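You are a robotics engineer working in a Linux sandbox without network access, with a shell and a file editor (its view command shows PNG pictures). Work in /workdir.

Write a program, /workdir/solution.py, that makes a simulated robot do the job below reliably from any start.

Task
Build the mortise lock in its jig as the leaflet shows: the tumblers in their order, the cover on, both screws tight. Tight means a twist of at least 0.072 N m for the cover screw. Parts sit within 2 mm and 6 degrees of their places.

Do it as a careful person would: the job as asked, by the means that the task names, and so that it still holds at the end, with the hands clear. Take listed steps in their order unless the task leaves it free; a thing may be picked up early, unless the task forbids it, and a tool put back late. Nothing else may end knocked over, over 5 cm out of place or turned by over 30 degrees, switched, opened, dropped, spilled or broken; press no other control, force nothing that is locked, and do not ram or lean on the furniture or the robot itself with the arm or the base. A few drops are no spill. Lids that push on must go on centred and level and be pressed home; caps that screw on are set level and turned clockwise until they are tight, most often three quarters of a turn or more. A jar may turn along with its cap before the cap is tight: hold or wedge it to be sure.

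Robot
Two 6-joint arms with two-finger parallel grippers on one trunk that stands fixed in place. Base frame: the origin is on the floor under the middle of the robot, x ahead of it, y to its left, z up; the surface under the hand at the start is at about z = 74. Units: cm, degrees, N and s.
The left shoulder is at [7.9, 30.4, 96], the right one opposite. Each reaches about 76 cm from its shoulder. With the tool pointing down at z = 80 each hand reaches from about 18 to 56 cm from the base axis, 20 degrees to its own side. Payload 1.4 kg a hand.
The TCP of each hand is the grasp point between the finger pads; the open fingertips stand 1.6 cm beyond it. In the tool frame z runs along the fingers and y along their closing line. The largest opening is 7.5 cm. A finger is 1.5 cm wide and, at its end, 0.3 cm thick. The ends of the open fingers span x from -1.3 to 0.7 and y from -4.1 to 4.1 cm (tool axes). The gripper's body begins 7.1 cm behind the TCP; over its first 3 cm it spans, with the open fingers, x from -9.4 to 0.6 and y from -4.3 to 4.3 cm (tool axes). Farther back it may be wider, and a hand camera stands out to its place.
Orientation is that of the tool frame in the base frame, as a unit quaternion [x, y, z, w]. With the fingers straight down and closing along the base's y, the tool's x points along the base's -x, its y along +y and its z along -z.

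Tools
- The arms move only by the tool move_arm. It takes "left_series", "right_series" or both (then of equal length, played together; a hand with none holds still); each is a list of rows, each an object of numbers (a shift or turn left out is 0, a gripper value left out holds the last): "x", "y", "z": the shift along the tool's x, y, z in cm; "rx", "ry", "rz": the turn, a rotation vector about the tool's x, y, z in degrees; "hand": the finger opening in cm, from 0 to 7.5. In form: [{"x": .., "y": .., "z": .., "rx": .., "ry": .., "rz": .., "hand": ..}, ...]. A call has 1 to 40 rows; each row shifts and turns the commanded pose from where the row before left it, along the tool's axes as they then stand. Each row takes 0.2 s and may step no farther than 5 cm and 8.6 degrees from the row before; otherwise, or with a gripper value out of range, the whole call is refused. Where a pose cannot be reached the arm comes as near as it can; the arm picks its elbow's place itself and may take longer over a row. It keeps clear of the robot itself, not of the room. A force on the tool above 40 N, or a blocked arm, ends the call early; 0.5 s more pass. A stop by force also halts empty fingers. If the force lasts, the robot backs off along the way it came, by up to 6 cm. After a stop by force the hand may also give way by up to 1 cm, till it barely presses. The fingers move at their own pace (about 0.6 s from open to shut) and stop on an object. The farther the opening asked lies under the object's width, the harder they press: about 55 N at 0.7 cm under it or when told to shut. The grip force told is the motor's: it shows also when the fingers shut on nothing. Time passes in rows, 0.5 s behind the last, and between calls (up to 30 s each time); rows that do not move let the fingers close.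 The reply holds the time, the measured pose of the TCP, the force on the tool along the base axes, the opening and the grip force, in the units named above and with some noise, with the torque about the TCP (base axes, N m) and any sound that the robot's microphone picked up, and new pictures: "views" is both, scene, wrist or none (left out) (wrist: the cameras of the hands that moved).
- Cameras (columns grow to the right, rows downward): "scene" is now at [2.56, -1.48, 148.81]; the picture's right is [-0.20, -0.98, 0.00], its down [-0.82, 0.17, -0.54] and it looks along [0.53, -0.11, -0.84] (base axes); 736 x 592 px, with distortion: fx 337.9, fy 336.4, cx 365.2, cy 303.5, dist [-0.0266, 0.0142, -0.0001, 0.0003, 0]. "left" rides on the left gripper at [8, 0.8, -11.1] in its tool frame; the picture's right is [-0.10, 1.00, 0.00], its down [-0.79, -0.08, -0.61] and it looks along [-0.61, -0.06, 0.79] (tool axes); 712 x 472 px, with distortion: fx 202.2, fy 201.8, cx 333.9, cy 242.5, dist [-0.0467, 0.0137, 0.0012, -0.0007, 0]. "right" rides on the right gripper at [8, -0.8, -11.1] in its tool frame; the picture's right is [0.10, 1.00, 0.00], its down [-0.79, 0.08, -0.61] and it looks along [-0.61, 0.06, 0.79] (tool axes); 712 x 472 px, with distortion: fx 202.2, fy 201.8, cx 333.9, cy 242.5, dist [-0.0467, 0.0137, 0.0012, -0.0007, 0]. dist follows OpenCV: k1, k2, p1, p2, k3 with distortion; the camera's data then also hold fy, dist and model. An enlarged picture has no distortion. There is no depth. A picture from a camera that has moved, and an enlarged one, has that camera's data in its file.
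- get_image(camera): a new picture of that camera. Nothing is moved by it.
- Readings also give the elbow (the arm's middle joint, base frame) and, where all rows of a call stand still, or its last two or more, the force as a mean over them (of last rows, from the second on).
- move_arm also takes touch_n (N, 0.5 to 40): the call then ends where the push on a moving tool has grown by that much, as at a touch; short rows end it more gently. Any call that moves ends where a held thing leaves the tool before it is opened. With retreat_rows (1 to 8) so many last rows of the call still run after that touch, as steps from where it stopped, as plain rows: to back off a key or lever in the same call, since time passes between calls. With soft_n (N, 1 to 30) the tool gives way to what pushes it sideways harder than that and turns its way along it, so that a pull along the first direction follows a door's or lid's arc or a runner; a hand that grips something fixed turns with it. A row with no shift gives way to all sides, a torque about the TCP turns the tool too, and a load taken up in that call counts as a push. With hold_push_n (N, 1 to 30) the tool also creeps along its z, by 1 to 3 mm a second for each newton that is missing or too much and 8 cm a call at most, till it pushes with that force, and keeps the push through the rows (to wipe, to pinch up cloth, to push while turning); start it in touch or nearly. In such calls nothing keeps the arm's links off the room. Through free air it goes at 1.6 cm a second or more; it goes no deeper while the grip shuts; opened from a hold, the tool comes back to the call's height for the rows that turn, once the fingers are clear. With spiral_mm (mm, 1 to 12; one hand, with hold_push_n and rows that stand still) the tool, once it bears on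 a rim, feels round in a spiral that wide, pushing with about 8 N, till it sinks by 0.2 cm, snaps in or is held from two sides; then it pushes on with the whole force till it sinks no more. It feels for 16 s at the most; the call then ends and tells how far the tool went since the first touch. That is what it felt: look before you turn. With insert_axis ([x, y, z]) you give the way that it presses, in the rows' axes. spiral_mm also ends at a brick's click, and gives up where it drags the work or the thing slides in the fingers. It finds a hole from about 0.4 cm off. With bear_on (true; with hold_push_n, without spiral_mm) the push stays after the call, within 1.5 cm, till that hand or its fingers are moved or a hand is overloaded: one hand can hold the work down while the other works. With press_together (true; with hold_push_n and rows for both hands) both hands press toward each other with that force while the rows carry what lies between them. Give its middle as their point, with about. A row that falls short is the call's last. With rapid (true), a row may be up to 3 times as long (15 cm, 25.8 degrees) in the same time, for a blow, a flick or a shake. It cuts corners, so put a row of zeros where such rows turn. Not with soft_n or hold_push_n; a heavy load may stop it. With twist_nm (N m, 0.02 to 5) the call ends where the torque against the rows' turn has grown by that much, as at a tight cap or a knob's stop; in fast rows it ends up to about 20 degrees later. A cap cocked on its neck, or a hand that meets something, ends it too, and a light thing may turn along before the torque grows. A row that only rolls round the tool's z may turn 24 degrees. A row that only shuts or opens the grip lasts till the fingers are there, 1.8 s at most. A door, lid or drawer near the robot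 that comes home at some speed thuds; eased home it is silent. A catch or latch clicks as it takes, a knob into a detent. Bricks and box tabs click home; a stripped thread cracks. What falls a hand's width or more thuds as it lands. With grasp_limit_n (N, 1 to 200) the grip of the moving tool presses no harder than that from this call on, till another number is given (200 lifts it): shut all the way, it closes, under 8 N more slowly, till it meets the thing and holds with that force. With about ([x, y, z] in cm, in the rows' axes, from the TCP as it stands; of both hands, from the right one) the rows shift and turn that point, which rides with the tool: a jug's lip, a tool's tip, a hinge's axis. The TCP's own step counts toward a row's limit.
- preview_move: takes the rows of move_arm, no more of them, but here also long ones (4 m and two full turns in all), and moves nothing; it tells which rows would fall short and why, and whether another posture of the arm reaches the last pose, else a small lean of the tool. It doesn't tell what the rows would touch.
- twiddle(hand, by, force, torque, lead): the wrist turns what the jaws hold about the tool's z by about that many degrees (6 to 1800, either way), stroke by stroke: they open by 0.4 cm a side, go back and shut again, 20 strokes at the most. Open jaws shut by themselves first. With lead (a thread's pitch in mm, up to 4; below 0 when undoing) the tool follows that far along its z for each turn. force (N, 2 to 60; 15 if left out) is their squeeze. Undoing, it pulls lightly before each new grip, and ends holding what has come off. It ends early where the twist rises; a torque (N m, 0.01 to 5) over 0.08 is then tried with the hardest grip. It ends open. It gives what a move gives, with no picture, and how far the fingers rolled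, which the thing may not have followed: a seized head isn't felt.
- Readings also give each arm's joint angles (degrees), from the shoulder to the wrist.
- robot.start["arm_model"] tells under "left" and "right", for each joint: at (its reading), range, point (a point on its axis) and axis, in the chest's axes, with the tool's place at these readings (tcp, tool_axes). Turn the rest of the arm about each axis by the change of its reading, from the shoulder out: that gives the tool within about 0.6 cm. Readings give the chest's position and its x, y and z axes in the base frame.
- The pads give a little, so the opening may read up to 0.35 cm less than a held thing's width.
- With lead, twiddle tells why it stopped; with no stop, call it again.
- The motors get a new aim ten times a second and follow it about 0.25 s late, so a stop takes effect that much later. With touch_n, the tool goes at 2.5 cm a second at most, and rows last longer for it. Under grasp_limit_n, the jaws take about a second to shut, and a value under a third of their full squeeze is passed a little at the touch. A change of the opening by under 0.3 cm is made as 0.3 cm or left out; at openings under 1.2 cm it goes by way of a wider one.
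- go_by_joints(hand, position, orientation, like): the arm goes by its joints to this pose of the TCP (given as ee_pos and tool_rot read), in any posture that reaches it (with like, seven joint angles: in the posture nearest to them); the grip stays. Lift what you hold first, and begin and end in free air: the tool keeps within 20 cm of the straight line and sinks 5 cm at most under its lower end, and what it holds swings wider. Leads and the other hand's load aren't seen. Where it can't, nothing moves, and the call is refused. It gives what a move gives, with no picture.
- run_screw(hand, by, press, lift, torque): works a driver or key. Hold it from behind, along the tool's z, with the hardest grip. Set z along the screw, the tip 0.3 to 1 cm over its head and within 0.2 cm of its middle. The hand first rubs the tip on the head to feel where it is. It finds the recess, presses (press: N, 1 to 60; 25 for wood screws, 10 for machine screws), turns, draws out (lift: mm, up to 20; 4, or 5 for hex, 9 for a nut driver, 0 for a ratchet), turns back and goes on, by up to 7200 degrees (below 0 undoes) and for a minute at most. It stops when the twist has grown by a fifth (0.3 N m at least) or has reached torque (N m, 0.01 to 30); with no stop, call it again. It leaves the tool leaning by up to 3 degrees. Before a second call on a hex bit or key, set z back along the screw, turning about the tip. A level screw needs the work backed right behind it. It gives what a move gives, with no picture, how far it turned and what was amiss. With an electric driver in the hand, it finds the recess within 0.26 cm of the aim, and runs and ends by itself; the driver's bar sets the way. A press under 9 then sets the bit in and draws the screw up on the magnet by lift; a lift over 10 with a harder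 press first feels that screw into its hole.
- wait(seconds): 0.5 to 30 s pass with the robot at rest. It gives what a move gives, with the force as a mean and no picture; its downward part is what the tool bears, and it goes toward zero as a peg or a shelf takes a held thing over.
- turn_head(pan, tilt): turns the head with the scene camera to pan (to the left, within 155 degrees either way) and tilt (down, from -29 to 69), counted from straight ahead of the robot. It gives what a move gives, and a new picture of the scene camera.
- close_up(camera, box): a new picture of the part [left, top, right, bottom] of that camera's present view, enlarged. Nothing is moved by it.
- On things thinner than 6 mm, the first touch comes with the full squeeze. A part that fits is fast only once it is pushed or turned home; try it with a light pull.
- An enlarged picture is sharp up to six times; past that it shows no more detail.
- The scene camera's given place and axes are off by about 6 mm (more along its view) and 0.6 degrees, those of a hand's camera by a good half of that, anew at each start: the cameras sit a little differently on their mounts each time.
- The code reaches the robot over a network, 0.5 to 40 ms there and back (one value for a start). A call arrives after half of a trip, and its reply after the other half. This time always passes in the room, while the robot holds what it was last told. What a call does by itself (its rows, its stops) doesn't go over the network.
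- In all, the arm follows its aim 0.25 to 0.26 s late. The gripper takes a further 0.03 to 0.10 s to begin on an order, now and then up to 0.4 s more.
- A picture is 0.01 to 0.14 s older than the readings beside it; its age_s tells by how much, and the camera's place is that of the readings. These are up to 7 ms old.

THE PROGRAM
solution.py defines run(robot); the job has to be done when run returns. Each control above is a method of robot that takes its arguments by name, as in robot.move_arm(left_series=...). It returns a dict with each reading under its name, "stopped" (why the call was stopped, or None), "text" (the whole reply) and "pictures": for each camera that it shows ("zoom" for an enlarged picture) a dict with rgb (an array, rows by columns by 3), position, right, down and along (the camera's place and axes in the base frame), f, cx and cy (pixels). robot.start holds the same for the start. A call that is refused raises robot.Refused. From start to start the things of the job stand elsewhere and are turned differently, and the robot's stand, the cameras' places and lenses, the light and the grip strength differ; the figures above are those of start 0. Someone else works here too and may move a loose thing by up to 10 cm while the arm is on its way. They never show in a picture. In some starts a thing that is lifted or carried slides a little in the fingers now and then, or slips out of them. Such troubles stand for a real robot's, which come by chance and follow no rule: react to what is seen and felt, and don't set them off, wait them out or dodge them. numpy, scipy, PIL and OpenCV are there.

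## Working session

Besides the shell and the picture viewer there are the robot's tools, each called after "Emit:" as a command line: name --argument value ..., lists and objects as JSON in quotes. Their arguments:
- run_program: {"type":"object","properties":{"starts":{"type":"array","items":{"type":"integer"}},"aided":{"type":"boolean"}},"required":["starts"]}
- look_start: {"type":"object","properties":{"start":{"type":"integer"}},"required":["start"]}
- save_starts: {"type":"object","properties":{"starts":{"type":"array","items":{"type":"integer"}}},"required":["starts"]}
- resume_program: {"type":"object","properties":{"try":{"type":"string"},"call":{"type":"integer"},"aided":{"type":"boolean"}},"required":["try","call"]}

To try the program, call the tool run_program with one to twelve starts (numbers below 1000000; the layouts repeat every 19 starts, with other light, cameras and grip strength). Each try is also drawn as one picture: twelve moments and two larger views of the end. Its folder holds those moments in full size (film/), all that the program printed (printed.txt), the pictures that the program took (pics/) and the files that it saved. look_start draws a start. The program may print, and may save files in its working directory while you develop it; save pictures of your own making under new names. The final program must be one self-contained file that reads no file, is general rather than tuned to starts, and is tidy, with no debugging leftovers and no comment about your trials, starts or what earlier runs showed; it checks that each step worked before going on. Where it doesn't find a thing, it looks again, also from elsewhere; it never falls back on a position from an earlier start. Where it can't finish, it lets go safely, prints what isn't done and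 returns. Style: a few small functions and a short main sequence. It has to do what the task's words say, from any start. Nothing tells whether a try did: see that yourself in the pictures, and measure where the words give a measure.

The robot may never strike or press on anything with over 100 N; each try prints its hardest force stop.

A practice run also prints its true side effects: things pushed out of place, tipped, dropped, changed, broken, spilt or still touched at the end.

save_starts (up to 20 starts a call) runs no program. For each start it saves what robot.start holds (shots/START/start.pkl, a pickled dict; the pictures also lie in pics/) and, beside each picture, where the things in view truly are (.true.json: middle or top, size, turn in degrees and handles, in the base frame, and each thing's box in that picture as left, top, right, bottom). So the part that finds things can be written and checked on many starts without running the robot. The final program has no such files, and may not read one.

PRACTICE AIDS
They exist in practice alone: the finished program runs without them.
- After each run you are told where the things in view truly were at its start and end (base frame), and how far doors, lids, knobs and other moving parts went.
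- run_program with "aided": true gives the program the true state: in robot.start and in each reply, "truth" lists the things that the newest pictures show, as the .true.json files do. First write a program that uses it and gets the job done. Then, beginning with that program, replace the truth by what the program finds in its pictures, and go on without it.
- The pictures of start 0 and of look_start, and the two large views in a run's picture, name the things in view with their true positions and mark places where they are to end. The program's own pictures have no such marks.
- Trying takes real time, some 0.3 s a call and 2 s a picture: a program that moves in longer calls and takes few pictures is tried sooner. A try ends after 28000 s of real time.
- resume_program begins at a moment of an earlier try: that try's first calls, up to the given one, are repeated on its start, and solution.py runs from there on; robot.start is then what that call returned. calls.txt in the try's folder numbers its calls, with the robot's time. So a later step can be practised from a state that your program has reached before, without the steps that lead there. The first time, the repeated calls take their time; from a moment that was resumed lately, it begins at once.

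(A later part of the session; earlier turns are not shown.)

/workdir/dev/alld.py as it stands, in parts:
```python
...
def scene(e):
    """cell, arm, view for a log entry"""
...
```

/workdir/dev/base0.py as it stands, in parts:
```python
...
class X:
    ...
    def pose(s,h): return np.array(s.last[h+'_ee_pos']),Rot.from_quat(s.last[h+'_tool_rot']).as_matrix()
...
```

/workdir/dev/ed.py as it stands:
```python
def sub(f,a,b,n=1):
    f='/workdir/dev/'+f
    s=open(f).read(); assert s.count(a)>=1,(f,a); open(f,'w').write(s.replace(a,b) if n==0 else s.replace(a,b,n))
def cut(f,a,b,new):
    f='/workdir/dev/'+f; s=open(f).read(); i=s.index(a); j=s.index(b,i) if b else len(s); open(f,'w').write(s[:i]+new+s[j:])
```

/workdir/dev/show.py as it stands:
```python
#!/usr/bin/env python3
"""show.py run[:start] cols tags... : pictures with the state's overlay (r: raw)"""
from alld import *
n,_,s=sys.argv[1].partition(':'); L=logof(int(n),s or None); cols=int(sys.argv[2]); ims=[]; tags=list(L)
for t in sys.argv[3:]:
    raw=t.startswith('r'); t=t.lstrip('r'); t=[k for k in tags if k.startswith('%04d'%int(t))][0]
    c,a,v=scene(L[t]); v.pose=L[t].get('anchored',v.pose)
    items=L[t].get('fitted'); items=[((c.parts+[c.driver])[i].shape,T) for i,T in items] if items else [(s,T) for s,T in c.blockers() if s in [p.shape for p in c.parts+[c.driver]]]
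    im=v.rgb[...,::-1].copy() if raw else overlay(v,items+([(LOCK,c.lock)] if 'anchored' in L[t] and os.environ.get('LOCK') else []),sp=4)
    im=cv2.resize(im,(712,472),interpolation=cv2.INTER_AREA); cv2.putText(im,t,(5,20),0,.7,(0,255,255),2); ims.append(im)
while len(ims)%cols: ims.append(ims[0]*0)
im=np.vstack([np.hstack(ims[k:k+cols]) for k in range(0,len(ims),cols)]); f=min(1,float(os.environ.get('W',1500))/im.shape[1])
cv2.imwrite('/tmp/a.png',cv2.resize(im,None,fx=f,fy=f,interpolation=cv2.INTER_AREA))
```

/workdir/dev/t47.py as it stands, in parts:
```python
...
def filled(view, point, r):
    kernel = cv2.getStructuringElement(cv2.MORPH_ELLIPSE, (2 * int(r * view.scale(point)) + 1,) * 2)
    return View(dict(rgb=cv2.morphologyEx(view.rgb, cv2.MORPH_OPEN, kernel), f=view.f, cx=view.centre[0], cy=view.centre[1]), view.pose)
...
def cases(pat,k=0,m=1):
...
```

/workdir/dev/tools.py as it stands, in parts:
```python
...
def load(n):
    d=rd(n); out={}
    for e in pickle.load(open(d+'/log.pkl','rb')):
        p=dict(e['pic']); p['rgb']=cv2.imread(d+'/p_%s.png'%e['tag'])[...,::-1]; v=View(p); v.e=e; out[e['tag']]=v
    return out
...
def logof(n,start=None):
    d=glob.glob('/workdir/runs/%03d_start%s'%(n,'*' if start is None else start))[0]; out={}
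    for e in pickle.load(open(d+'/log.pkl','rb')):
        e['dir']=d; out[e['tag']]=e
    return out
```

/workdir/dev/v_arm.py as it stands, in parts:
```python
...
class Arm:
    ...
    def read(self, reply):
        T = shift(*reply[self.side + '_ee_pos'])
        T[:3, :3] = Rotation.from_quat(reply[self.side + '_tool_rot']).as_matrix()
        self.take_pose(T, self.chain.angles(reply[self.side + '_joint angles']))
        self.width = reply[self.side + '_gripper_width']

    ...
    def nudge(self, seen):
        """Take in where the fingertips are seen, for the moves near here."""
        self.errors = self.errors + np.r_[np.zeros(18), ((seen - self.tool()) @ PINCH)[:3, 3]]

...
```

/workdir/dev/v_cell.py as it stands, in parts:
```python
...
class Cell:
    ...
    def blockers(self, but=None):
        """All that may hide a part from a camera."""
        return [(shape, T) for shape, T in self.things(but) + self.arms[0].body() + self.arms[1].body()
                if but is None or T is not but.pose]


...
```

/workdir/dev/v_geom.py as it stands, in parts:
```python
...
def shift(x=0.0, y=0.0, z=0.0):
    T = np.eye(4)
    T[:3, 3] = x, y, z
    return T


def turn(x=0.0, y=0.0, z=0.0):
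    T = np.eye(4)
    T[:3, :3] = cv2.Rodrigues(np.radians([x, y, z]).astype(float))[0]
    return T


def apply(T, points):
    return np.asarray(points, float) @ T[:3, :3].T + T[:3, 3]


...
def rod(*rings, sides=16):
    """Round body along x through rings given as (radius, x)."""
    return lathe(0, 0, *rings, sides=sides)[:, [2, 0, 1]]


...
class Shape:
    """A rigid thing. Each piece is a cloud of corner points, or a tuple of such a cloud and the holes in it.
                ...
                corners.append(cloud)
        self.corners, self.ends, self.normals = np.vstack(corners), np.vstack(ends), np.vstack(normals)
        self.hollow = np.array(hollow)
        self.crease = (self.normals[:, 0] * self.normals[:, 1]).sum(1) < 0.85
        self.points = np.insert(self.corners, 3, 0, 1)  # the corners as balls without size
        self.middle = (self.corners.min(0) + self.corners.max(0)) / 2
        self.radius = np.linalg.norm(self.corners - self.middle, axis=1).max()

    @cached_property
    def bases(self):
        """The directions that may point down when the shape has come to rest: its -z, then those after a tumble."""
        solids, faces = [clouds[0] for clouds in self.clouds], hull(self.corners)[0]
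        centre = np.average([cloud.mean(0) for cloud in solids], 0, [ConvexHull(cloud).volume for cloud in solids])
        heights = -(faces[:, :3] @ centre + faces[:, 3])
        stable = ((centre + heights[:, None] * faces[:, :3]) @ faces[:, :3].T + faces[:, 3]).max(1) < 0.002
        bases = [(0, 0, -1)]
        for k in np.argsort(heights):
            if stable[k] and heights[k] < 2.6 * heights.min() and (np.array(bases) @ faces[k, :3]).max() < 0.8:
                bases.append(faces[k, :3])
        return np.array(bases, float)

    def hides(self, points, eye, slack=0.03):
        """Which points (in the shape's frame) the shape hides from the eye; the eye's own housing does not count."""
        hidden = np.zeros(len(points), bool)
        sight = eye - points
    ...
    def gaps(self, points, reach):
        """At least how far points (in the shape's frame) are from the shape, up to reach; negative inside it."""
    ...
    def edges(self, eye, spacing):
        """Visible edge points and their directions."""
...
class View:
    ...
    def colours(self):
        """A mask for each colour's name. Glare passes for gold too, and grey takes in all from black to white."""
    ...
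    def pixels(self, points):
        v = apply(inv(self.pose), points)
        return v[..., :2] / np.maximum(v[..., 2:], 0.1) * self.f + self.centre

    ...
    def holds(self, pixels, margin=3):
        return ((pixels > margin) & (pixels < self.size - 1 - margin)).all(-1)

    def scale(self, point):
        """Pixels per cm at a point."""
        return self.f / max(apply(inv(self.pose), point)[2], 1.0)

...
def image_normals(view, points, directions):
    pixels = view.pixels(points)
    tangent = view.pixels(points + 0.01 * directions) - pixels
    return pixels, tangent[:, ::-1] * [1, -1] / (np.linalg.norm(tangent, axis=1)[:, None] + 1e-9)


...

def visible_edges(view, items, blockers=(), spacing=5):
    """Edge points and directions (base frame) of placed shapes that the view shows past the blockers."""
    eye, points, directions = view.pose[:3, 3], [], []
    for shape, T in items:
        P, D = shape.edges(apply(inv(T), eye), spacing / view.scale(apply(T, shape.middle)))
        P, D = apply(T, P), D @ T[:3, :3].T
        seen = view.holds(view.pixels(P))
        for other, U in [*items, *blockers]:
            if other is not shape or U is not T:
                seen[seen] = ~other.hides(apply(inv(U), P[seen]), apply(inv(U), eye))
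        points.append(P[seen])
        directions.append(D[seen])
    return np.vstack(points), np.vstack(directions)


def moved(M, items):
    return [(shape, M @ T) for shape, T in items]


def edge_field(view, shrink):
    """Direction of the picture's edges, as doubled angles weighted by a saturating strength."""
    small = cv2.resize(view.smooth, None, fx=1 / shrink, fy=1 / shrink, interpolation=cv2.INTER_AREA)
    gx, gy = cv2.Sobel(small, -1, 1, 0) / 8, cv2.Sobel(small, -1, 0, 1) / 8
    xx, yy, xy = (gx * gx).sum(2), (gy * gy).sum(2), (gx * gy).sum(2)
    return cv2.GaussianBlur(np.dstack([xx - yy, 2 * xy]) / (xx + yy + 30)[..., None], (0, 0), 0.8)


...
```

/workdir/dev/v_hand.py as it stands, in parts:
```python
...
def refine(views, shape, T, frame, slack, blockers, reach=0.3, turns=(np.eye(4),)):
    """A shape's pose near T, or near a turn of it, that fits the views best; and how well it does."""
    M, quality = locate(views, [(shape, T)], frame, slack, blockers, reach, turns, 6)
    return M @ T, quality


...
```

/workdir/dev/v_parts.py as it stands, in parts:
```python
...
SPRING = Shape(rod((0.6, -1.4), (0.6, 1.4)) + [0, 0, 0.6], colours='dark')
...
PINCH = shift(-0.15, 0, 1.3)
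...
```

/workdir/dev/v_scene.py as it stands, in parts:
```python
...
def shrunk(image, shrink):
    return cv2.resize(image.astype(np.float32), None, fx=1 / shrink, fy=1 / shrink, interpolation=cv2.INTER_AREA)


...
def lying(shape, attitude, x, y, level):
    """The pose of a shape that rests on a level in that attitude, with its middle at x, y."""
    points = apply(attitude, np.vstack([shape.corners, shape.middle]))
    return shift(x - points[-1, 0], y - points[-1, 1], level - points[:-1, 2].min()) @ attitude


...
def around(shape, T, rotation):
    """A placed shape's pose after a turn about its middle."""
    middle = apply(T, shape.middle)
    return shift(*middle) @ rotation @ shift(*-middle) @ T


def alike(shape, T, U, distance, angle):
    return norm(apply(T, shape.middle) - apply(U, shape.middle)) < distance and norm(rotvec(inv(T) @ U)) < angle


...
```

View /tmp/a.png

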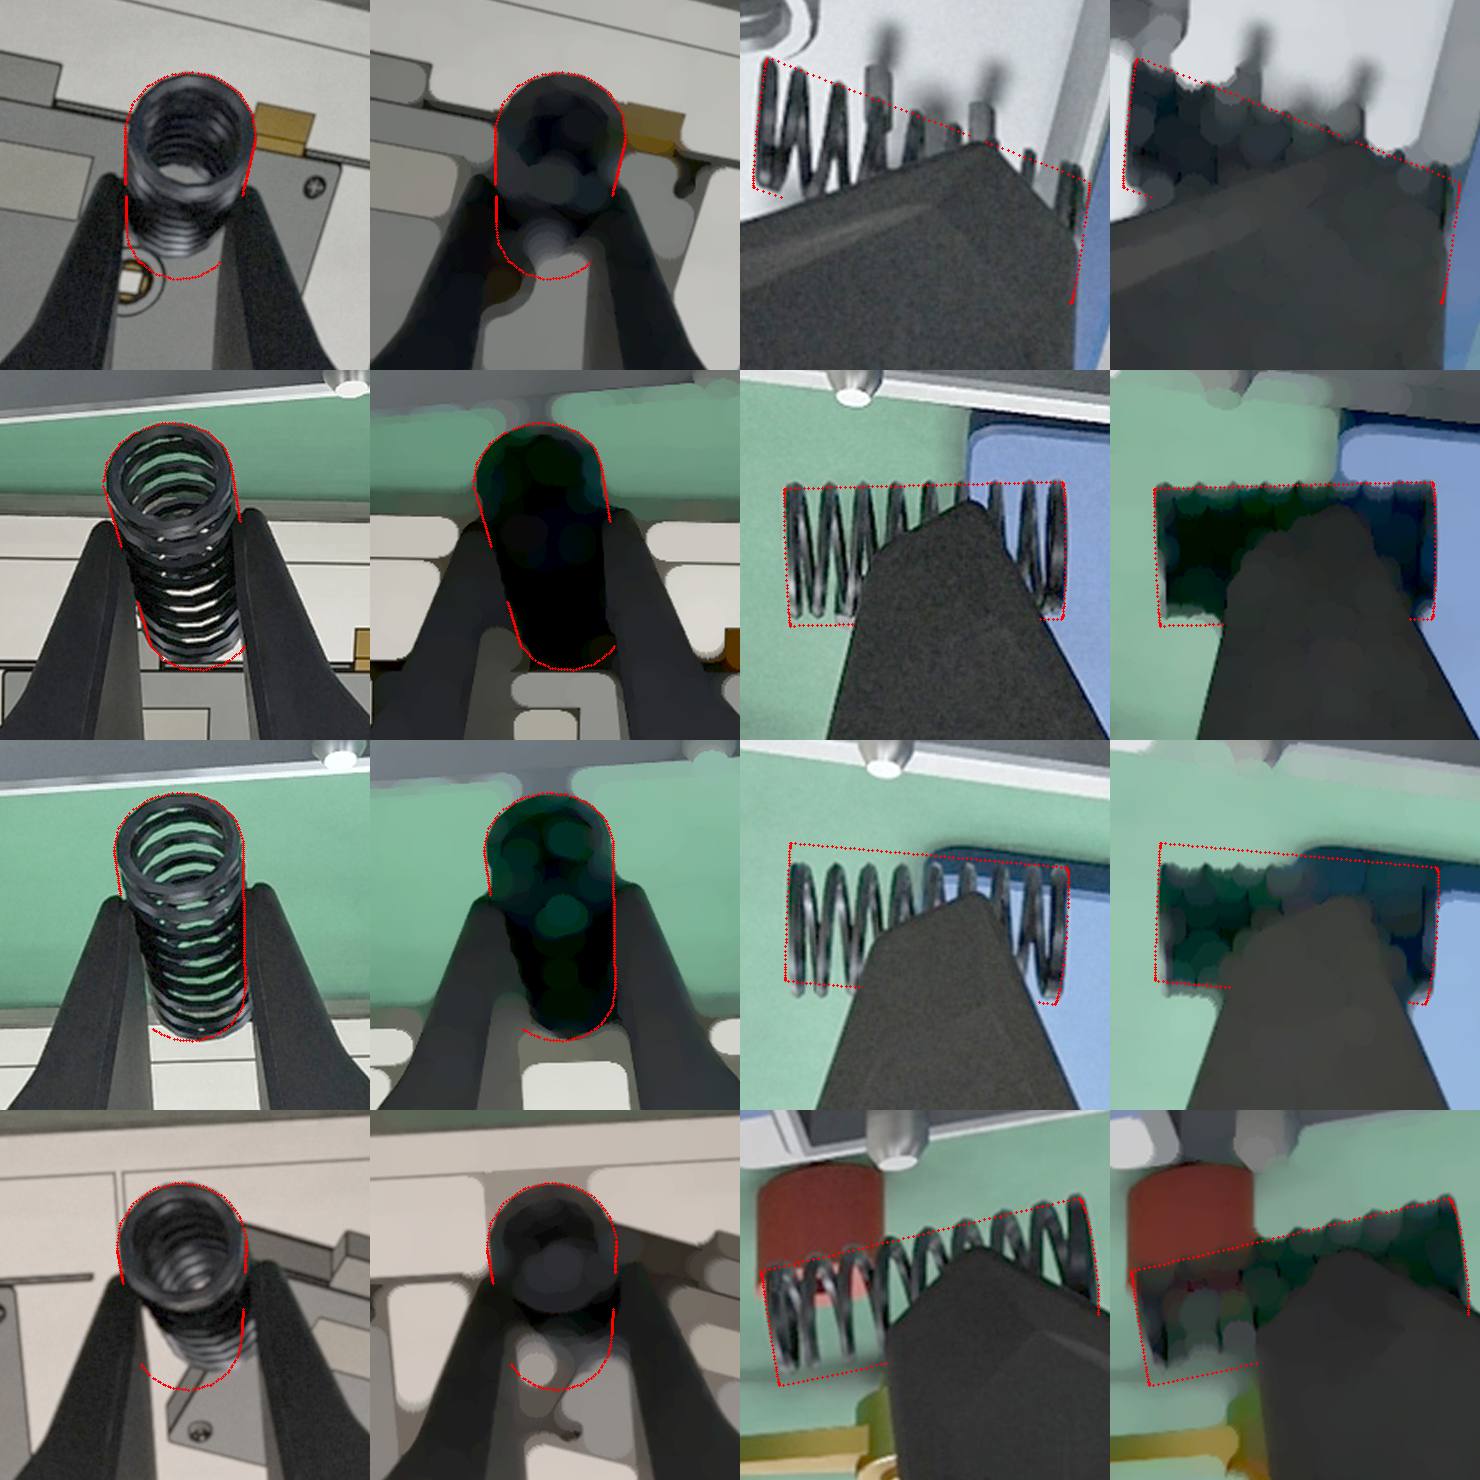

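```bash
cd /workdir/runs; for d in 053_* 054_* 056_* 068_*; do [ -f $d/log.txt ] || continue; grep -n "held thing left\|does not sit right\|not in the fingers" $d/log.txt | grep -v "BLOCKED\|follow:" | head -3 | while IFS=: read n rest; do part=$(head -$n $d/log.txt | grep "=====" | tail -1 | sed 's/.*=====//'); echo "$d$part: $(echo $rest | grep -o "in row [0-9]*\|does not sit right\|not in the fingers") $(sed -n "$n,+4p" $d/log.txt | grep -o "\(travel\|grasp\|try_entry\|put_in\|put_down\|set_aside\):" | tr -d '\n' ) -> $(tail -n +$n $d/log.txt | grep -m1 "spot .* True" | sed 's/.*True//' | tr -s ' ') $(tail -n +$n $d/log.txt | grep -m1 "noted" | sed 's/.*noted//' | tr -s ' ' | cut -c1-32)"; done; done | cut -c1-210
```

```text
053_start77 uncover: in row 6  ->  [ 26.15 -15.08 75.7 ] yaw -158 down [ 0.02 -0.06 -1. ]  False [ -15.29 -10.35 -1.75 2.3
054_start86 follower: does not sit right put_in: ->  [56.17 -2.63 76.15] yaw -4 down [-0.03 -0.12 -0.99]  False [ 0.01 0.05 0.22 6.97 -2.
054_start98 follower: in row 8  ->  [47.32 20.65 75.2 ] yaw 63 down [-0. 0.01 -1. ]  False [-3.36 24.88 -0.58 -0.4 -
054_start98 steel tumbler: not in the fingers grasp: ->  [ 36.78 -27.37 75.43] yaw -1 down [-0.01 0.02 -1. ]  False [-15.25 -16.55 -0.78 -0.9
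054_start98 steel tumbler: not in the fingers put_in: ->  [ 36.78 -27.37 75.43] yaw -1 down [-0.01 0.02 -1. ]  False [-15.25 -16.55 -0.78 -0.9
056_start105 switch: in row 4  ->  [ 54.32 -12.32 75.9 ] yaw -1 down [ 0. -0.82 -0.57]  False [ 0.03 0.39 0.44 55.29 0.
056_start105 brass tumbler: not in the fingers grasp: ->  [56.58 -7.66 75.68] yaw 6 down [ 0.03 0.27 -0.96]  False [ 0.64 1.8 0.01 -15.92 0.
056_start105 brass tumbler: in row 11  ->  [56.58 -7.66 75.68] yaw 6 down [ 0.03 0.27 -0.96]  False [ 0.64 1.8 0.01 -15.92 0.
056_start118 cam: in row 5  ->  [48.03 -5.71 75.76] yaw -0 down [ 0. -0. -1.]  True [ 0.01 0.01 0.08 -0.1 0.27
056_start118 cover: in row 6  ->  [39.31 -0.43 76.46] yaw -2 down [-0.02 -0.01 -1. ]  False [-11.12 3.78 -0.99 0.37 -
056_start126 spring: in row 9  ->  [52.48 -3.62 77.1 ] yaw -82 down [ 0.35 0.32 -0.88]  False [ -0.68 0.28 1.53 -0.64 3
056_start129 cover: in row 6  ->  [32.96 -8.77 76.15] yaw -5 down [ 0. -0. -1.]  False [-12.88 1.59 -1.3 0.24 0.
068_start134 latch: in row 6  ->  [49. 18.02 74.36] yaw 85 down [-0. 0. -1.]  False [10.76 17.29 -1.42 -0.08 
068_start144 black tumbler: in row 5  ->  [ 38.18 -28.92 75.11] yaw 6 down [ 0.01 0.01 -1. ]  False [-12.73 -29.45 -0.83 -0.6
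068_start146 deadbolt: in row 7  ->  [ 54.43 -27.23 75.01] yaw -11 down [-0.03 0.16 -0.99]  False [ 0.11 -12.18 -0.83 -9.11
068_start146 deadbolt: in row 5  ->  [ 53.64 -26.03 74.65] yaw -3 down [-0.01 -0.02 -1. ]  False [ -0.69 -11.08 -1.17 0.92
068_start149 follower: in row 4  ->  [33.91 11.88 74.3 ] yaw 64 down [-0.98 0.22 0. ]  False [-15.67 15.52 -0.14 30.43
068_start149 follower: in row 6  ->  [ 53.2 -53.51 75.51] yaw 85 down [-0.1 -0.99 0.01]  False [ 0.68 -49.69 -0.38 78.62
068_start150 spring: in row 9  ->  [47.43 15.01 75.67] yaw 9 down [ 0.02 0.1 -0.99]  False [-6.25 2.86 0. -6.04 0.56
```

```bash
cd /workdir/dev; cat > t49.py <<'E'
from t47 import *
data=[]
for n,s,out in cases(['056','068']):
    for k,(tags,c,arm,tool,views) in enumerate(out[1:3]):
        if len(views)==2 and arm.load:
            held=arm.load[0][1]; P=(tool@held)[:3,3]
            data.append((tool,held,[(x,T) for x,T in c.blockers() if x is not SPRING],views,[filled(v,P,.17) for v in views]))
print(len(data))
k=int(sys.argv[1])
for r,l in product((.54,.57,.6),(1.3,1.35,1.4)):
    sh=Shape(rod((r,-l),(r,l))+[0,0,.6])
    if k: sh.crease[:]=False
    R=[]
    for tool,held,bl,*vs in data:
        T=tool@held; T=around(sh,T,turn(*T[:3,1]*np.degrees(np.arcsin(T[2,0]))))
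        T,q=refine(vs[k],sh,T,tool@PINCH,(0.15, 0.05, 0.15, 2, 3, 3),bl,.4)
        R.append((q,np.degrees(np.arcsin(T[2,0]))))
    print(k,r,l,np.mean(R,0),np.std(R,0),flush=True)
E
export OMP_NUM_THREADS=1 OPENBLAS_NUM_THREADS=1; (python3 t49.py 0 > /tmp/o0 & python3 t49.py 1 > /tmp/o1; wait); cat /tmp/o0 /tmp/o1
```

```text
28
0 0.54 1.3 [ 0.75 -0.52] [0.03 2.35]
0 0.54 1.35 [ 0.73 -0.62] [0.03 1.81]
0 0.54 1.4 [ 0.73 -0.75] [0.03 2.41]
0 0.57 1.3 [ 0.78 -0.19] [0.04 2.69]
0 0.57 1.35 [ 0.76 -0.1 ] [0.03 2.86]
0 0.57 1.4 [ 0.77 -0.05] [0.03 2.53]
0 0.6 1.3 [ 0.78 -0.36] [0.04 2.02]
0 0.6 1.35 [ 0.78 -0.31] [0.03 1.99]
0 0.6 1.4 [0.77 0.25] [0.04 2.06]
28
1 0.54 1.3 [ 0.59 -0.93] [0.05 5.29]
1 0.54 1.35 [ 0.6  -0.76] [0.06 5.14]
1 0.54 1.4 [ 0.61 -0.72] [0.06 4.76]
1 0.57 1.3 [ 0.63 -0.82] [0.06 4.93]
1 0.57 1.35 [ 0.66 -0.8 ] [0.06 4.79]
1 0.57 1.4 [ 0.66 -0.86] [0.06 3.88]
1 0.6 1.3 [ 0.65 -0.33] [0.05 4.  ]
1 0.6 1.35 [ 0.67 -0.48] [0.05 3.69]
1 0.6 1.4 [ 0.65 -0.36] [0.06 2.98]
```

```bash
cd /workdir/dev; cat > /tmp/e1.py <<'E'
from ed import *
cut('v_geom.py','def visible_edges(','def moved(','''def shown(view, points, blockers):
    """Which points the view shows past the blockers."""
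    seen = view.holds(view.pixels(points))
    for shape, T in blockers:
        seen[seen] = ~shape.hides(apply(inv(T), points[seen]), apply(inv(T), view.pose[:3, 3]))
    return seen


def visible_edges(view, items, blockers=(), spacing=5):
    """Edge points and directions (base frame) of placed shapes that the view shows past the blockers."""
    points, directions = [], []
    for shape, T in items:
        P, D = shape.edges(apply(inv(T), view.pose[:3, 3]), spacing / view.scale(apply(T, shape.middle)))
        P, D = apply(T, P), D @ T[:3, :3].T
        seen = shown(view, P, [(other, U) for other, U in [*items, *blockers] if other is not shape or U is not T])
        points.append(P[seen])
        directions.append(D[seen])
    return np.vstack(points), np.vstack(directions)


def hue_match(views, shape, T, blockers):
    """The share of a placed shape that the views show in one of its colours, narrow gaps and glints aside."""
    points, hits = apply(T, shape.inside), [0.5]
    for view in views:
        mask = np.any([view.colours[name] for name in set(shape.colours)], 0).astype(np.uint8)
        mask = cv2.morphologyEx(mask, cv2.MORPH_CLOSE, np.ones((int(0.14 * view.scale(points[0])) * 2 + 1,) * 2))
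        x, y = view.pixels(points[shown(view, points, blockers)]).astype(int).T
        hits += list(mask[y, x])
    return np.mean(hits)


''')
sub('v_geom.py','''    @cached_property
    def bases(self):''','''    @cached_property
    def inside(self):
        """Points strewn through the shape, a little way in from its outline."""
        low, high = self.corners.min(0), self.corners.max(0)
        points = np.random.default_rng(0).uniform(low, high, (400, 3))
        return points[self.gaps(points, 1) < 0.05]

    @cached_property
    def bases(self):''')
E
PYTHONPATH=$PYTHONPATH:. python3 /tmp/e1.py
cat > t50.py <<'E'
from alld import *
import alld,re
alld.say=lambda *a: None
np.set_printoptions(precision=2,suppress=True,linewidth=200)
R={}
for d in sorted(glob.glob('/workdir/runs/068_start*'))[int(sys.argv[1])::2]:
    n,s=os.path.basename(d).split('_start'); L=logof(int(n),s)
    txt=open(d+'/log.txt').read().partition('===== driver')[0]
    for tags,q in dict(re.findall(r'refine (\d+.,\d+.) q (\S+)',txt)).items():
        views=[]
        for t in tags.split(','):
            c,a,v=scene(L[t]); v.pose=L[t].get('anchored',v.pose); views.append(v)
            a.nudge(v.pose@inv(a.eye)); E=a.errors
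            if len(views)==1: a0=a
        c.arms[a0.side=='right'].errors=a0.errors
        (i,T),=L[t]['fitted']; p=c.parts[i]
        bl=[(x,U) for x,U in c.blockers(but=p) if x is not p.shape]
        R.setdefault(p.name,[]).append((hue_match(views,p.shape,T,bl),float(q),s+':'+tags[:4]))
pickle.dump(R,open('/tmp/h%s.pkl'%sys.argv[1],'wb'))
E
export OMP_NUM_THREADS=1 OPENBLAS_NUM_THREADS=1; (python3 t50.py 0 & python3 t50.py 1; wait); python3 -c "
import pickle,numpy as np
A,B=[pickle.load(open('/tmp/h%d.pkl'%k,'rb')) for k in (0,1)]
for k in A:
    r=sorted(A[k]+B[k]); print(k,len(r),np.percentile([x[0] for x in r],[10,25,50]).round(2),' '.join('%.2f/%.2f@%s'%x for x in r[:8]).replace('0.','.'))"
```

```text
switch 50 [0.65 0.69 0.76] .52/.85@146:0070 .54/.75@149:0087 .59/.82@136:0069 .61/.82@140:0068 .63/.78@146:0065 .65/.85@136:0074 .66/.80@136:0063 .66/.85@136:0058
motor 51 [1. 1. 1.] .89/.75@136:0093 .92/.80@133:0089 .97/.74@142:0133 1.00/.78@146:0105 1.00/.74@146:0102 1.00/.79@133:0099 1.00/.74@146:0099 1.00/.71@149:0140
latch 57 [0.99 1.   1.  ] .97/.83@141:0138 .97/.85@141:0141 .97/.85@141:0146 .99/.84@150:0130 .99/.86@134:0183 .99/.82@139:0164 1.00/.82@146:0127 1.00/.86@141:0128
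spring 93 [0.67 0.9  0.99] .39/.51@150:0217 .42/.53@150:0280 .50/.33@150:0291 .53/.43@150:0207 .59/.45@150:0393 .61/.42@150:0319 .62/.37@150:0308 .64/.46@150:0370
follower 40 [0.96 0.97 0.98] .95/.80@134:0252 .96/.82@133:0198 .96/.83@134:0259 .96/.81@142:0260 .96/.82@140:0215 .96/.74@146:0228 .97/.78@133:0184 .97/.79@139:0314
cam 46 [0.92 0.94 0.96] .81/.80@133:0230 .86/.81@133:0216 .86/.84@133:0219 .91/.73@141:0231 .92/.83@141:0239 .92/.81@146:0312 .93/.83@146:0285 .93/.83@146:0294
rocker 74 [0.93 0.94 0.98] .80/.74@142:0301 .85/.72@142:0306 .93/.80@134:0382 .93/.80@134:0408 .93/.78@134:0402 .93/.79@134:0405 .93/.83@134:0340 .93/.78@134:0343
deadbolt 48 [0.92 0.96 0.98] .85/.84@139:0390 .87/.86@140:0294 .89/.81@151:0326 .91/.84@144:0324 .92/.83@134:0467 .92/.83@141:0286 .93/.79@151:0333 .94/.85@139:0397
brass tumbler 75 [0.9  0.92 0.93] .73/.60@133:0531 .80/.59@133:0490 .80/.62@133:0467 .82/.82@140:0323 .83/.57@133:0509 .84/.72@133:0562 .90/.81@133:0307 .90/.82@133:0311
black tumbler 41 [0.92 0.94 0.95] .85/.84@133:0580 .92/.85@140:0360 .92/.82@141:0339 .92/.84@134:0540 .92/.84@134:0553 .93/.81@141:0343 .93/.85@141:0355 .93/.86@136:0476
steel tumbler 133 [0.38 0.39 0.55] .32/.80@134:0577 .35/.82@134:0571 .36/.80@133:0945 .36/.83@133:0895 .36/.80@133:0880 .36/.81@133:0939 .36/.83@133:0961 .37/.83@133:0916
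left screw 167 [0.98 0.99 1.  ] .38/.34@142:0547 .93/.70@141:0582 .93/.67@133:1184 .94/.74@134:0706 .96/.76@144:0683 .96/.85@144:0746 .97/.82@141:0646 .97/.76@142:0530
```

```bash
cd /workdir/dev; for r in 056_start126 056_start105 068_start150 068_start133 054_start86; do echo $r $(grep -B1 "guesses" ../runs/$r/log.txt | grep -o "refine [0-9]*.,[0-9]*." | cut -d' ' -f2 | uniq | head -8); done; W=1500 ./show.py 68:150 2 r207 r208 r212 r213
```

```text
056_start126 0172l,0173r 0190r,0191l 0195r,0196l 0205r,0206l 0223r,0224l 0228r,0229l 0232r,0233l 0235r,0236l
056_start105 0076r,0077l 0080r,0081l 1299r,1300l 1302r,1303l 1319r,1320l 1322r,1323l 1340r,1341l 1343r,1344l
068_start150 0207l,0208r 0212l,0213r 0217l,0218r 0219l,0220r 0230l,0231r 0232l,0233r 0249l,0250r 0280l,0281r
068_start133
054_start86 0372r,0373l 0375r,0376l
```

View /tmp/a.png

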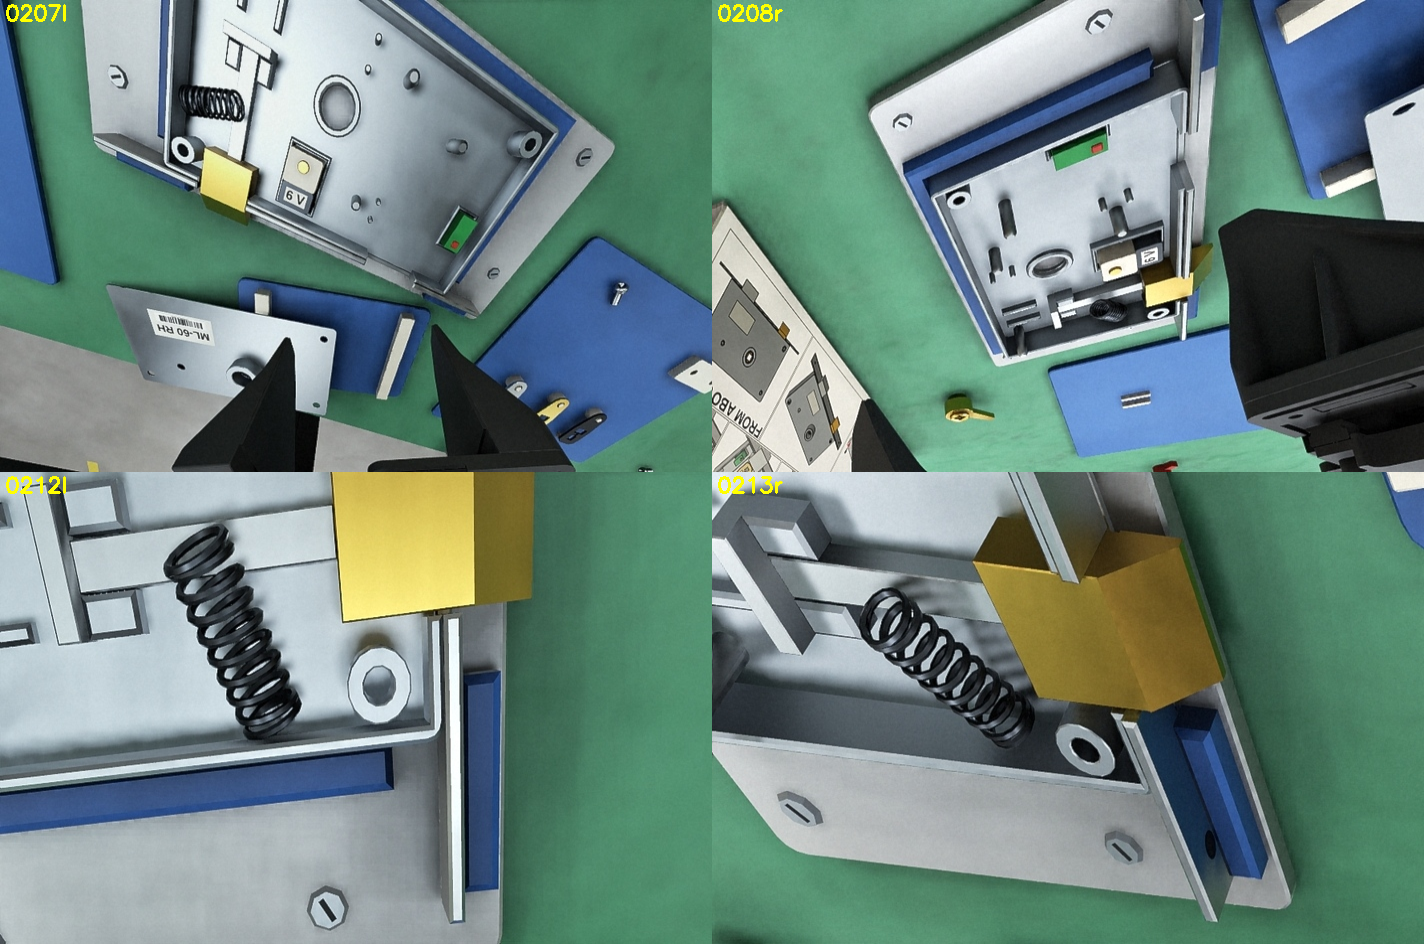

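```bash
cd /workdir/dev; cat > t51f.py <<'E'
COIL = Shape(*[rod((0.6, x - 0.17), (0.6, x + 0.17), sides=12) + [0, 0, 0.6] for x in np.linspace(-1.19, 1.19, 8)], colours='dark')

def clues(view, shape, known, point):
    shrink = int(np.clip(round(view.scale(point) / 12), 2, 6))
    field = edge_field(view, shrink)
    x, y = (view.pixels(visible_edges(view, known, (), 2)[0]) / shrink).astype(int).clip(0, np.array(field.shape[1::-1]) - 1).T
    old = np.zeros(field.shape[:2], np.float32); old[y, x] = 1
    field *= (1 - 2.2 * cv2.GaussianBlur(old, (0, 0), 0.9)).clip(0)[..., None]
    mask = np.any([view.colours[name] for name in set(shape.colours)], 0).astype(np.uint8)
    mask = cv2.morphologyEx(mask, cv2.MORPH_CLOSE, np.ones((int(0.14 * view.scale(point)) * 2 + 1,) * 2))
    return view, shrink, np.dstack([field, shrunk(mask, shrink) - 1])

def support(clue, shape, T, shifts, blockers=()):
    view, shrink, field = clue
    P, D = visible_edges(view, [(shape, T)], blockers, 0.12 * view.scale(T[:3, 3]))
    if len(P)<5: return np.zeros(len(shifts))
    pixels, normals = image_normals(view, P, D)
    inner = apply(T, shape.inside); inner = view.pixels(inner[shown(view, inner, blockers)])
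    middle = apply(T, shape.middle)
    offsets = np.round((view.pixels(middle + shifts) - view.pixels(middle)) / shrink).astype(int)
    spots = np.round((np.vstack([pixels, inner]) + 0.5) / shrink - 0.5).astype(int)
    values = np.zeros((len(spots), 3)); values[:len(P), :2] = np.c_[normals[:, 0] ** 2 - normals[:, 1] ** 2, 2 * normals[:, 0] * normals[:, 1]]
    values[len(P):, 2] = HUE * len(P) / (len(inner) + 1)
    low, r = spots.min(0), np.abs(offsets).max() + 1
    width, height = spots.max(0) - low + 1
    stamp = np.zeros((height, width, 3), np.float32)
    np.add.at(stamp, (spots[:, 1] - low[1], spots[:, 0] - low[0]), values)
    area = cv2.warpAffine(field, np.array([[1.0, 0, r - low[0]], [0, 1, r - low[1]]]), (width + 2 * r, height + 2 * r), flags=cv2.INTER_NEAREST)
    return (cv2.matchTemplate(area, stamp, cv2.TM_CCORR)[offsets[:, 1] + r, offsets[:, 0] + r] - BIAS * len(P)) / np.sqrt(len(P))
HUE,BIAS=0.4,0.05

def rummage(views, shape, known, point, reach, level, extra=()):
    rng = np.random.default_rng(0)
    cl = [clues(view, shape, known, point) for view in views]
    def best(T, shifts, blockers=()):
        scores = sum(support(c, shape, T, shifts, blockers) for c in cl)
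        return scores.max(), shift(*shifts[scores.argmax()]) @ T
    attitudes = np.tile(np.eye(4), (20000, 1, 1)); attitudes[:, :3, :3] = Rotation.random(20000, 0).as_matrix()
    heights = np.ptp(attitudes[:, 2, :3] @ shape.corners.T, axis=1)
    attitudes = attitudes[heights < heights.min() + 1.8][:500]
    steps = np.arange(-reach, reach, 0.15)
    shifts = np.array(list(product(steps, steps, np.arange(-0.5, 1.6, 0.25))))
    found = [best(lying(shape, A, *point[:2], level), shifts) for A in attitudes]
    near = np.array(list(product(np.arange(-0.4, 0.41, 0.08), repeat=3)))
    for count, spread in (14, 12), (7, 8), (4, 5), (3, 3):
        leaders = []
        for _, T in sorted(found, key=lambda f: -f[0]):
            if len(leaders) < count and not any(alike(shape, T, U, 0.7, 20) for U in leaders):
                leaders.append(T)
        found = [best(around(shape, T, turn(*rng.normal(0, spread * 1.5/max(shape.radius,1.5)**.5/1.22, 3) * (k > 0))), near, known if spread < 6 else ()) for T in leaders+list(extra)*(count==14) for k in range(16)]
    found.sort(key=lambda f: -f[0]); out=[]
    for s,T in found:
        if not any(alike(shape, T, U, 0.7, 20) for _,U in out): out.append((s,T))
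    return out[:3]
E
cat > t51.py <<'E'
from alld import *
import alld,re
alld.say=lambda *a: None
np.set_printoptions(precision=2,suppress=True,linewidth=200)
exec(open('t51f.py').read())
cases=[(68,'150','0207l,0208r',3),(68,'150','0212l,0213r',3),(56,'126','0172l,0173r',3),(56,'126','0195r,0196l',3),(56,'105','0076r,0077l',0),(56,'105','1299r,1300l',8),(54,'86','0372r,0373l',4),(68,'150','0175l,0176r',3),(68,'150','0172l,0173r',3)]
ims=[]
for n,s,tags,i in cases:
    L=logof(n,s); views=[]
    for t in tags.split(','):
        c,a,v=scene(L[t]); v.pose=L[t]['anchored']; views.append(v); a.nudge(v.pose@inv(a.eye))
        if len(views)==1: a0=a
    c.arms[a0.side=='right'].errors=a0.errors
    p=c.parts[i]; sh=COIL if i==3 else p.shape; point=L[t]['point']; reach=min(max(L[t]['radius']-p.shape.radius,2),9)
    known=[(x,U) for x,U in c.blockers(but=p) if x is not p.shape or i>7 and U is not p.pose]
    t0=time.time(); out=rummage(views,sh,known,point,reach,c.lock[2,3]+.5)
    print(s,tags,'r%.0f %.0fs'%(reach,time.time()-t0),*['%.1f %s'%(sc,apply(inv(c.lock)@T,sh.middle)) for sc,T in out],flush=True)
    T=out[0][1]
    for u in views:
        m=u.pixels(apply(T,sh.middle)); r=int((sh.radius+1.2)*u.scale(T[:3,3])); f=250/(2*r)
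        im=cv2.warpAffine(u.rgb[...,::-1].copy(),np.array([[f,0,-f*(m[0]-r)],[0,f,-f*(m[1]-r)]]),(250,250),flags=cv2.INTER_CUBIC)
        for q in (u.pixels(visible_edges(u,[(p.shape,T)],known,3/f)[0])-m+r)*f: cv2.circle(im,(int(q[0]),int(q[1])),1,(0,0,255),-1)
        ims.append(im)
cv2.imwrite('/tmp/a.png',np.vstack([np.hstack(ims[k:k+6]) for k in range(0,len(ims),6)]))
E
python3 t51.py
```

```text
150 0207l,0208r r9 44s 8.2 [-1.    6.11  1.23] 8.2 [-1.09  6.06  1.21] 7.7 [-1.38  6.79  1.97]
150 0212l,0213r r2 10s 7.2 [-1.45  7.08  1.03] 7.0 [-1.37  6.76  1.13] 6.8 [-1.45  7.07  1.01]
126 0172l,0173r r5 12s 10.7 [3.39 5.24 1.31] 10.1 [2.81 5.25 1.5 ] 9.7 [2.81 5.25 1.46]
126 0195r,0196l r2 9s 5.5 [2.44 5.73 1.5 ] 5.4 [2.47 5.73 1.43] 5.3 [2.43 5.72 1.47]
105 0076r,0077l r5 10s 6.4 [-1.18 -7.42  0.79] 5.5 [-1.18 -7.81  0.77] 5.3 [-1.19 -7.65  0.94]
105 1299r,1300l r9 24s 11.5 [ 1.08 -2.91  0.58] 10.8 [ 1.08 -2.92  0.6 ] 8.6 [ 1.07 -2.99  0.54]
86 0372r,0373l r2 8s 11.9 [1.06 2.72 1.06] 9.1 [1.34 2.61 0.94] 8.3 [1.51 2.45 0.59]
150 0175l,0176r r2 8s 5.3 [2.18 7.2  1.54] 4.3 [2.74 7.29 1.16] 3.7 [4.03 7.29 0.27]
150 0172l,0173r r2 8s 5.2 [3.81 5.58 1.18] 4.8 [3.73 5.59 1.22] 4.8 [3.65 5.58 1.25]
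```

View /tmp/a.png

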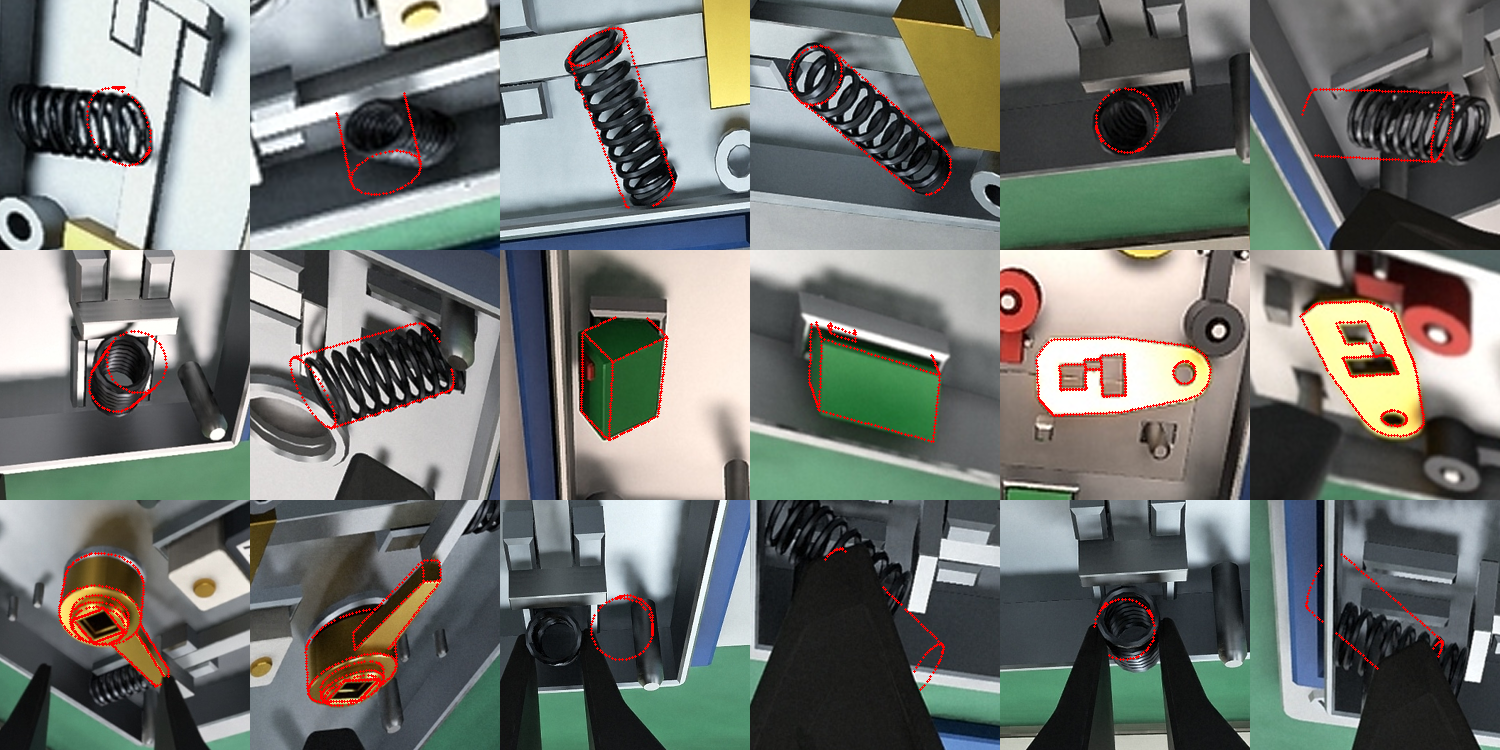

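```bash
cd /workdir/dev; cat > t52.py <<'E'
from alld import *
cases=[(68,'150','0207l,0208r',3),(68,'150','0212l,0213r',3),(56,'126','0172l,0173r',3),(56,'126','0195r,0196l',3),(68,'150','0175l,0176r',3),(68,'150','0172l,0173r',3)]
P={'0207l':(-1.4,7,1),'0212l':(-1.4,7,1)}
ims=[]
for n,s,tags,i in cases:
    L=logof(n,s); row=[]
    for t in tags.split(','):
        c,a,u=scene(L[t]); u.pose=L[t]['anchored']; p=apply(c.lock,P.get(tags[:5],(3.1,5.6,1.4)))
        sc=u.scale(p); k=cv2.getStructuringElement(cv2.MORPH_ELLIPSE,(int(.15*sc)*2+1,)*2)
        g=cv2.GaussianBlur(u.rgb.max(2),(0,0),.7).astype(np.float32)
        lo,hi=cv2.morphologyEx(g,cv2.MORPH_OPEN,k),cv2.morphologyEx(g,cv2.MORPH_CLOSE,k)
        tex=np.log((hi+8)/(lo+8))
        m=u.pixels(p); r=int(2.8*sc); f=245/(2*r)
        for im in u.rgb[...,::-1].copy(),np.dstack([(lo*2).clip(0,255)]*3).astype(np.uint8),np.dstack([(tex*255).clip(0,255)]*3).astype(np.uint8):
            row.append(cv2.warpAffine(im,np.array([[f,0,-f*(m[0]-r)],[0,f,-f*(m[1]-r)]]),(245,245),flags=cv2.INTER_CUBIC))
    ims.append(np.hstack(row))
cv2.imwrite('/tmp/a.png',np.vstack(ims))
E
python3 t52.py
```

```text
(no output)
```

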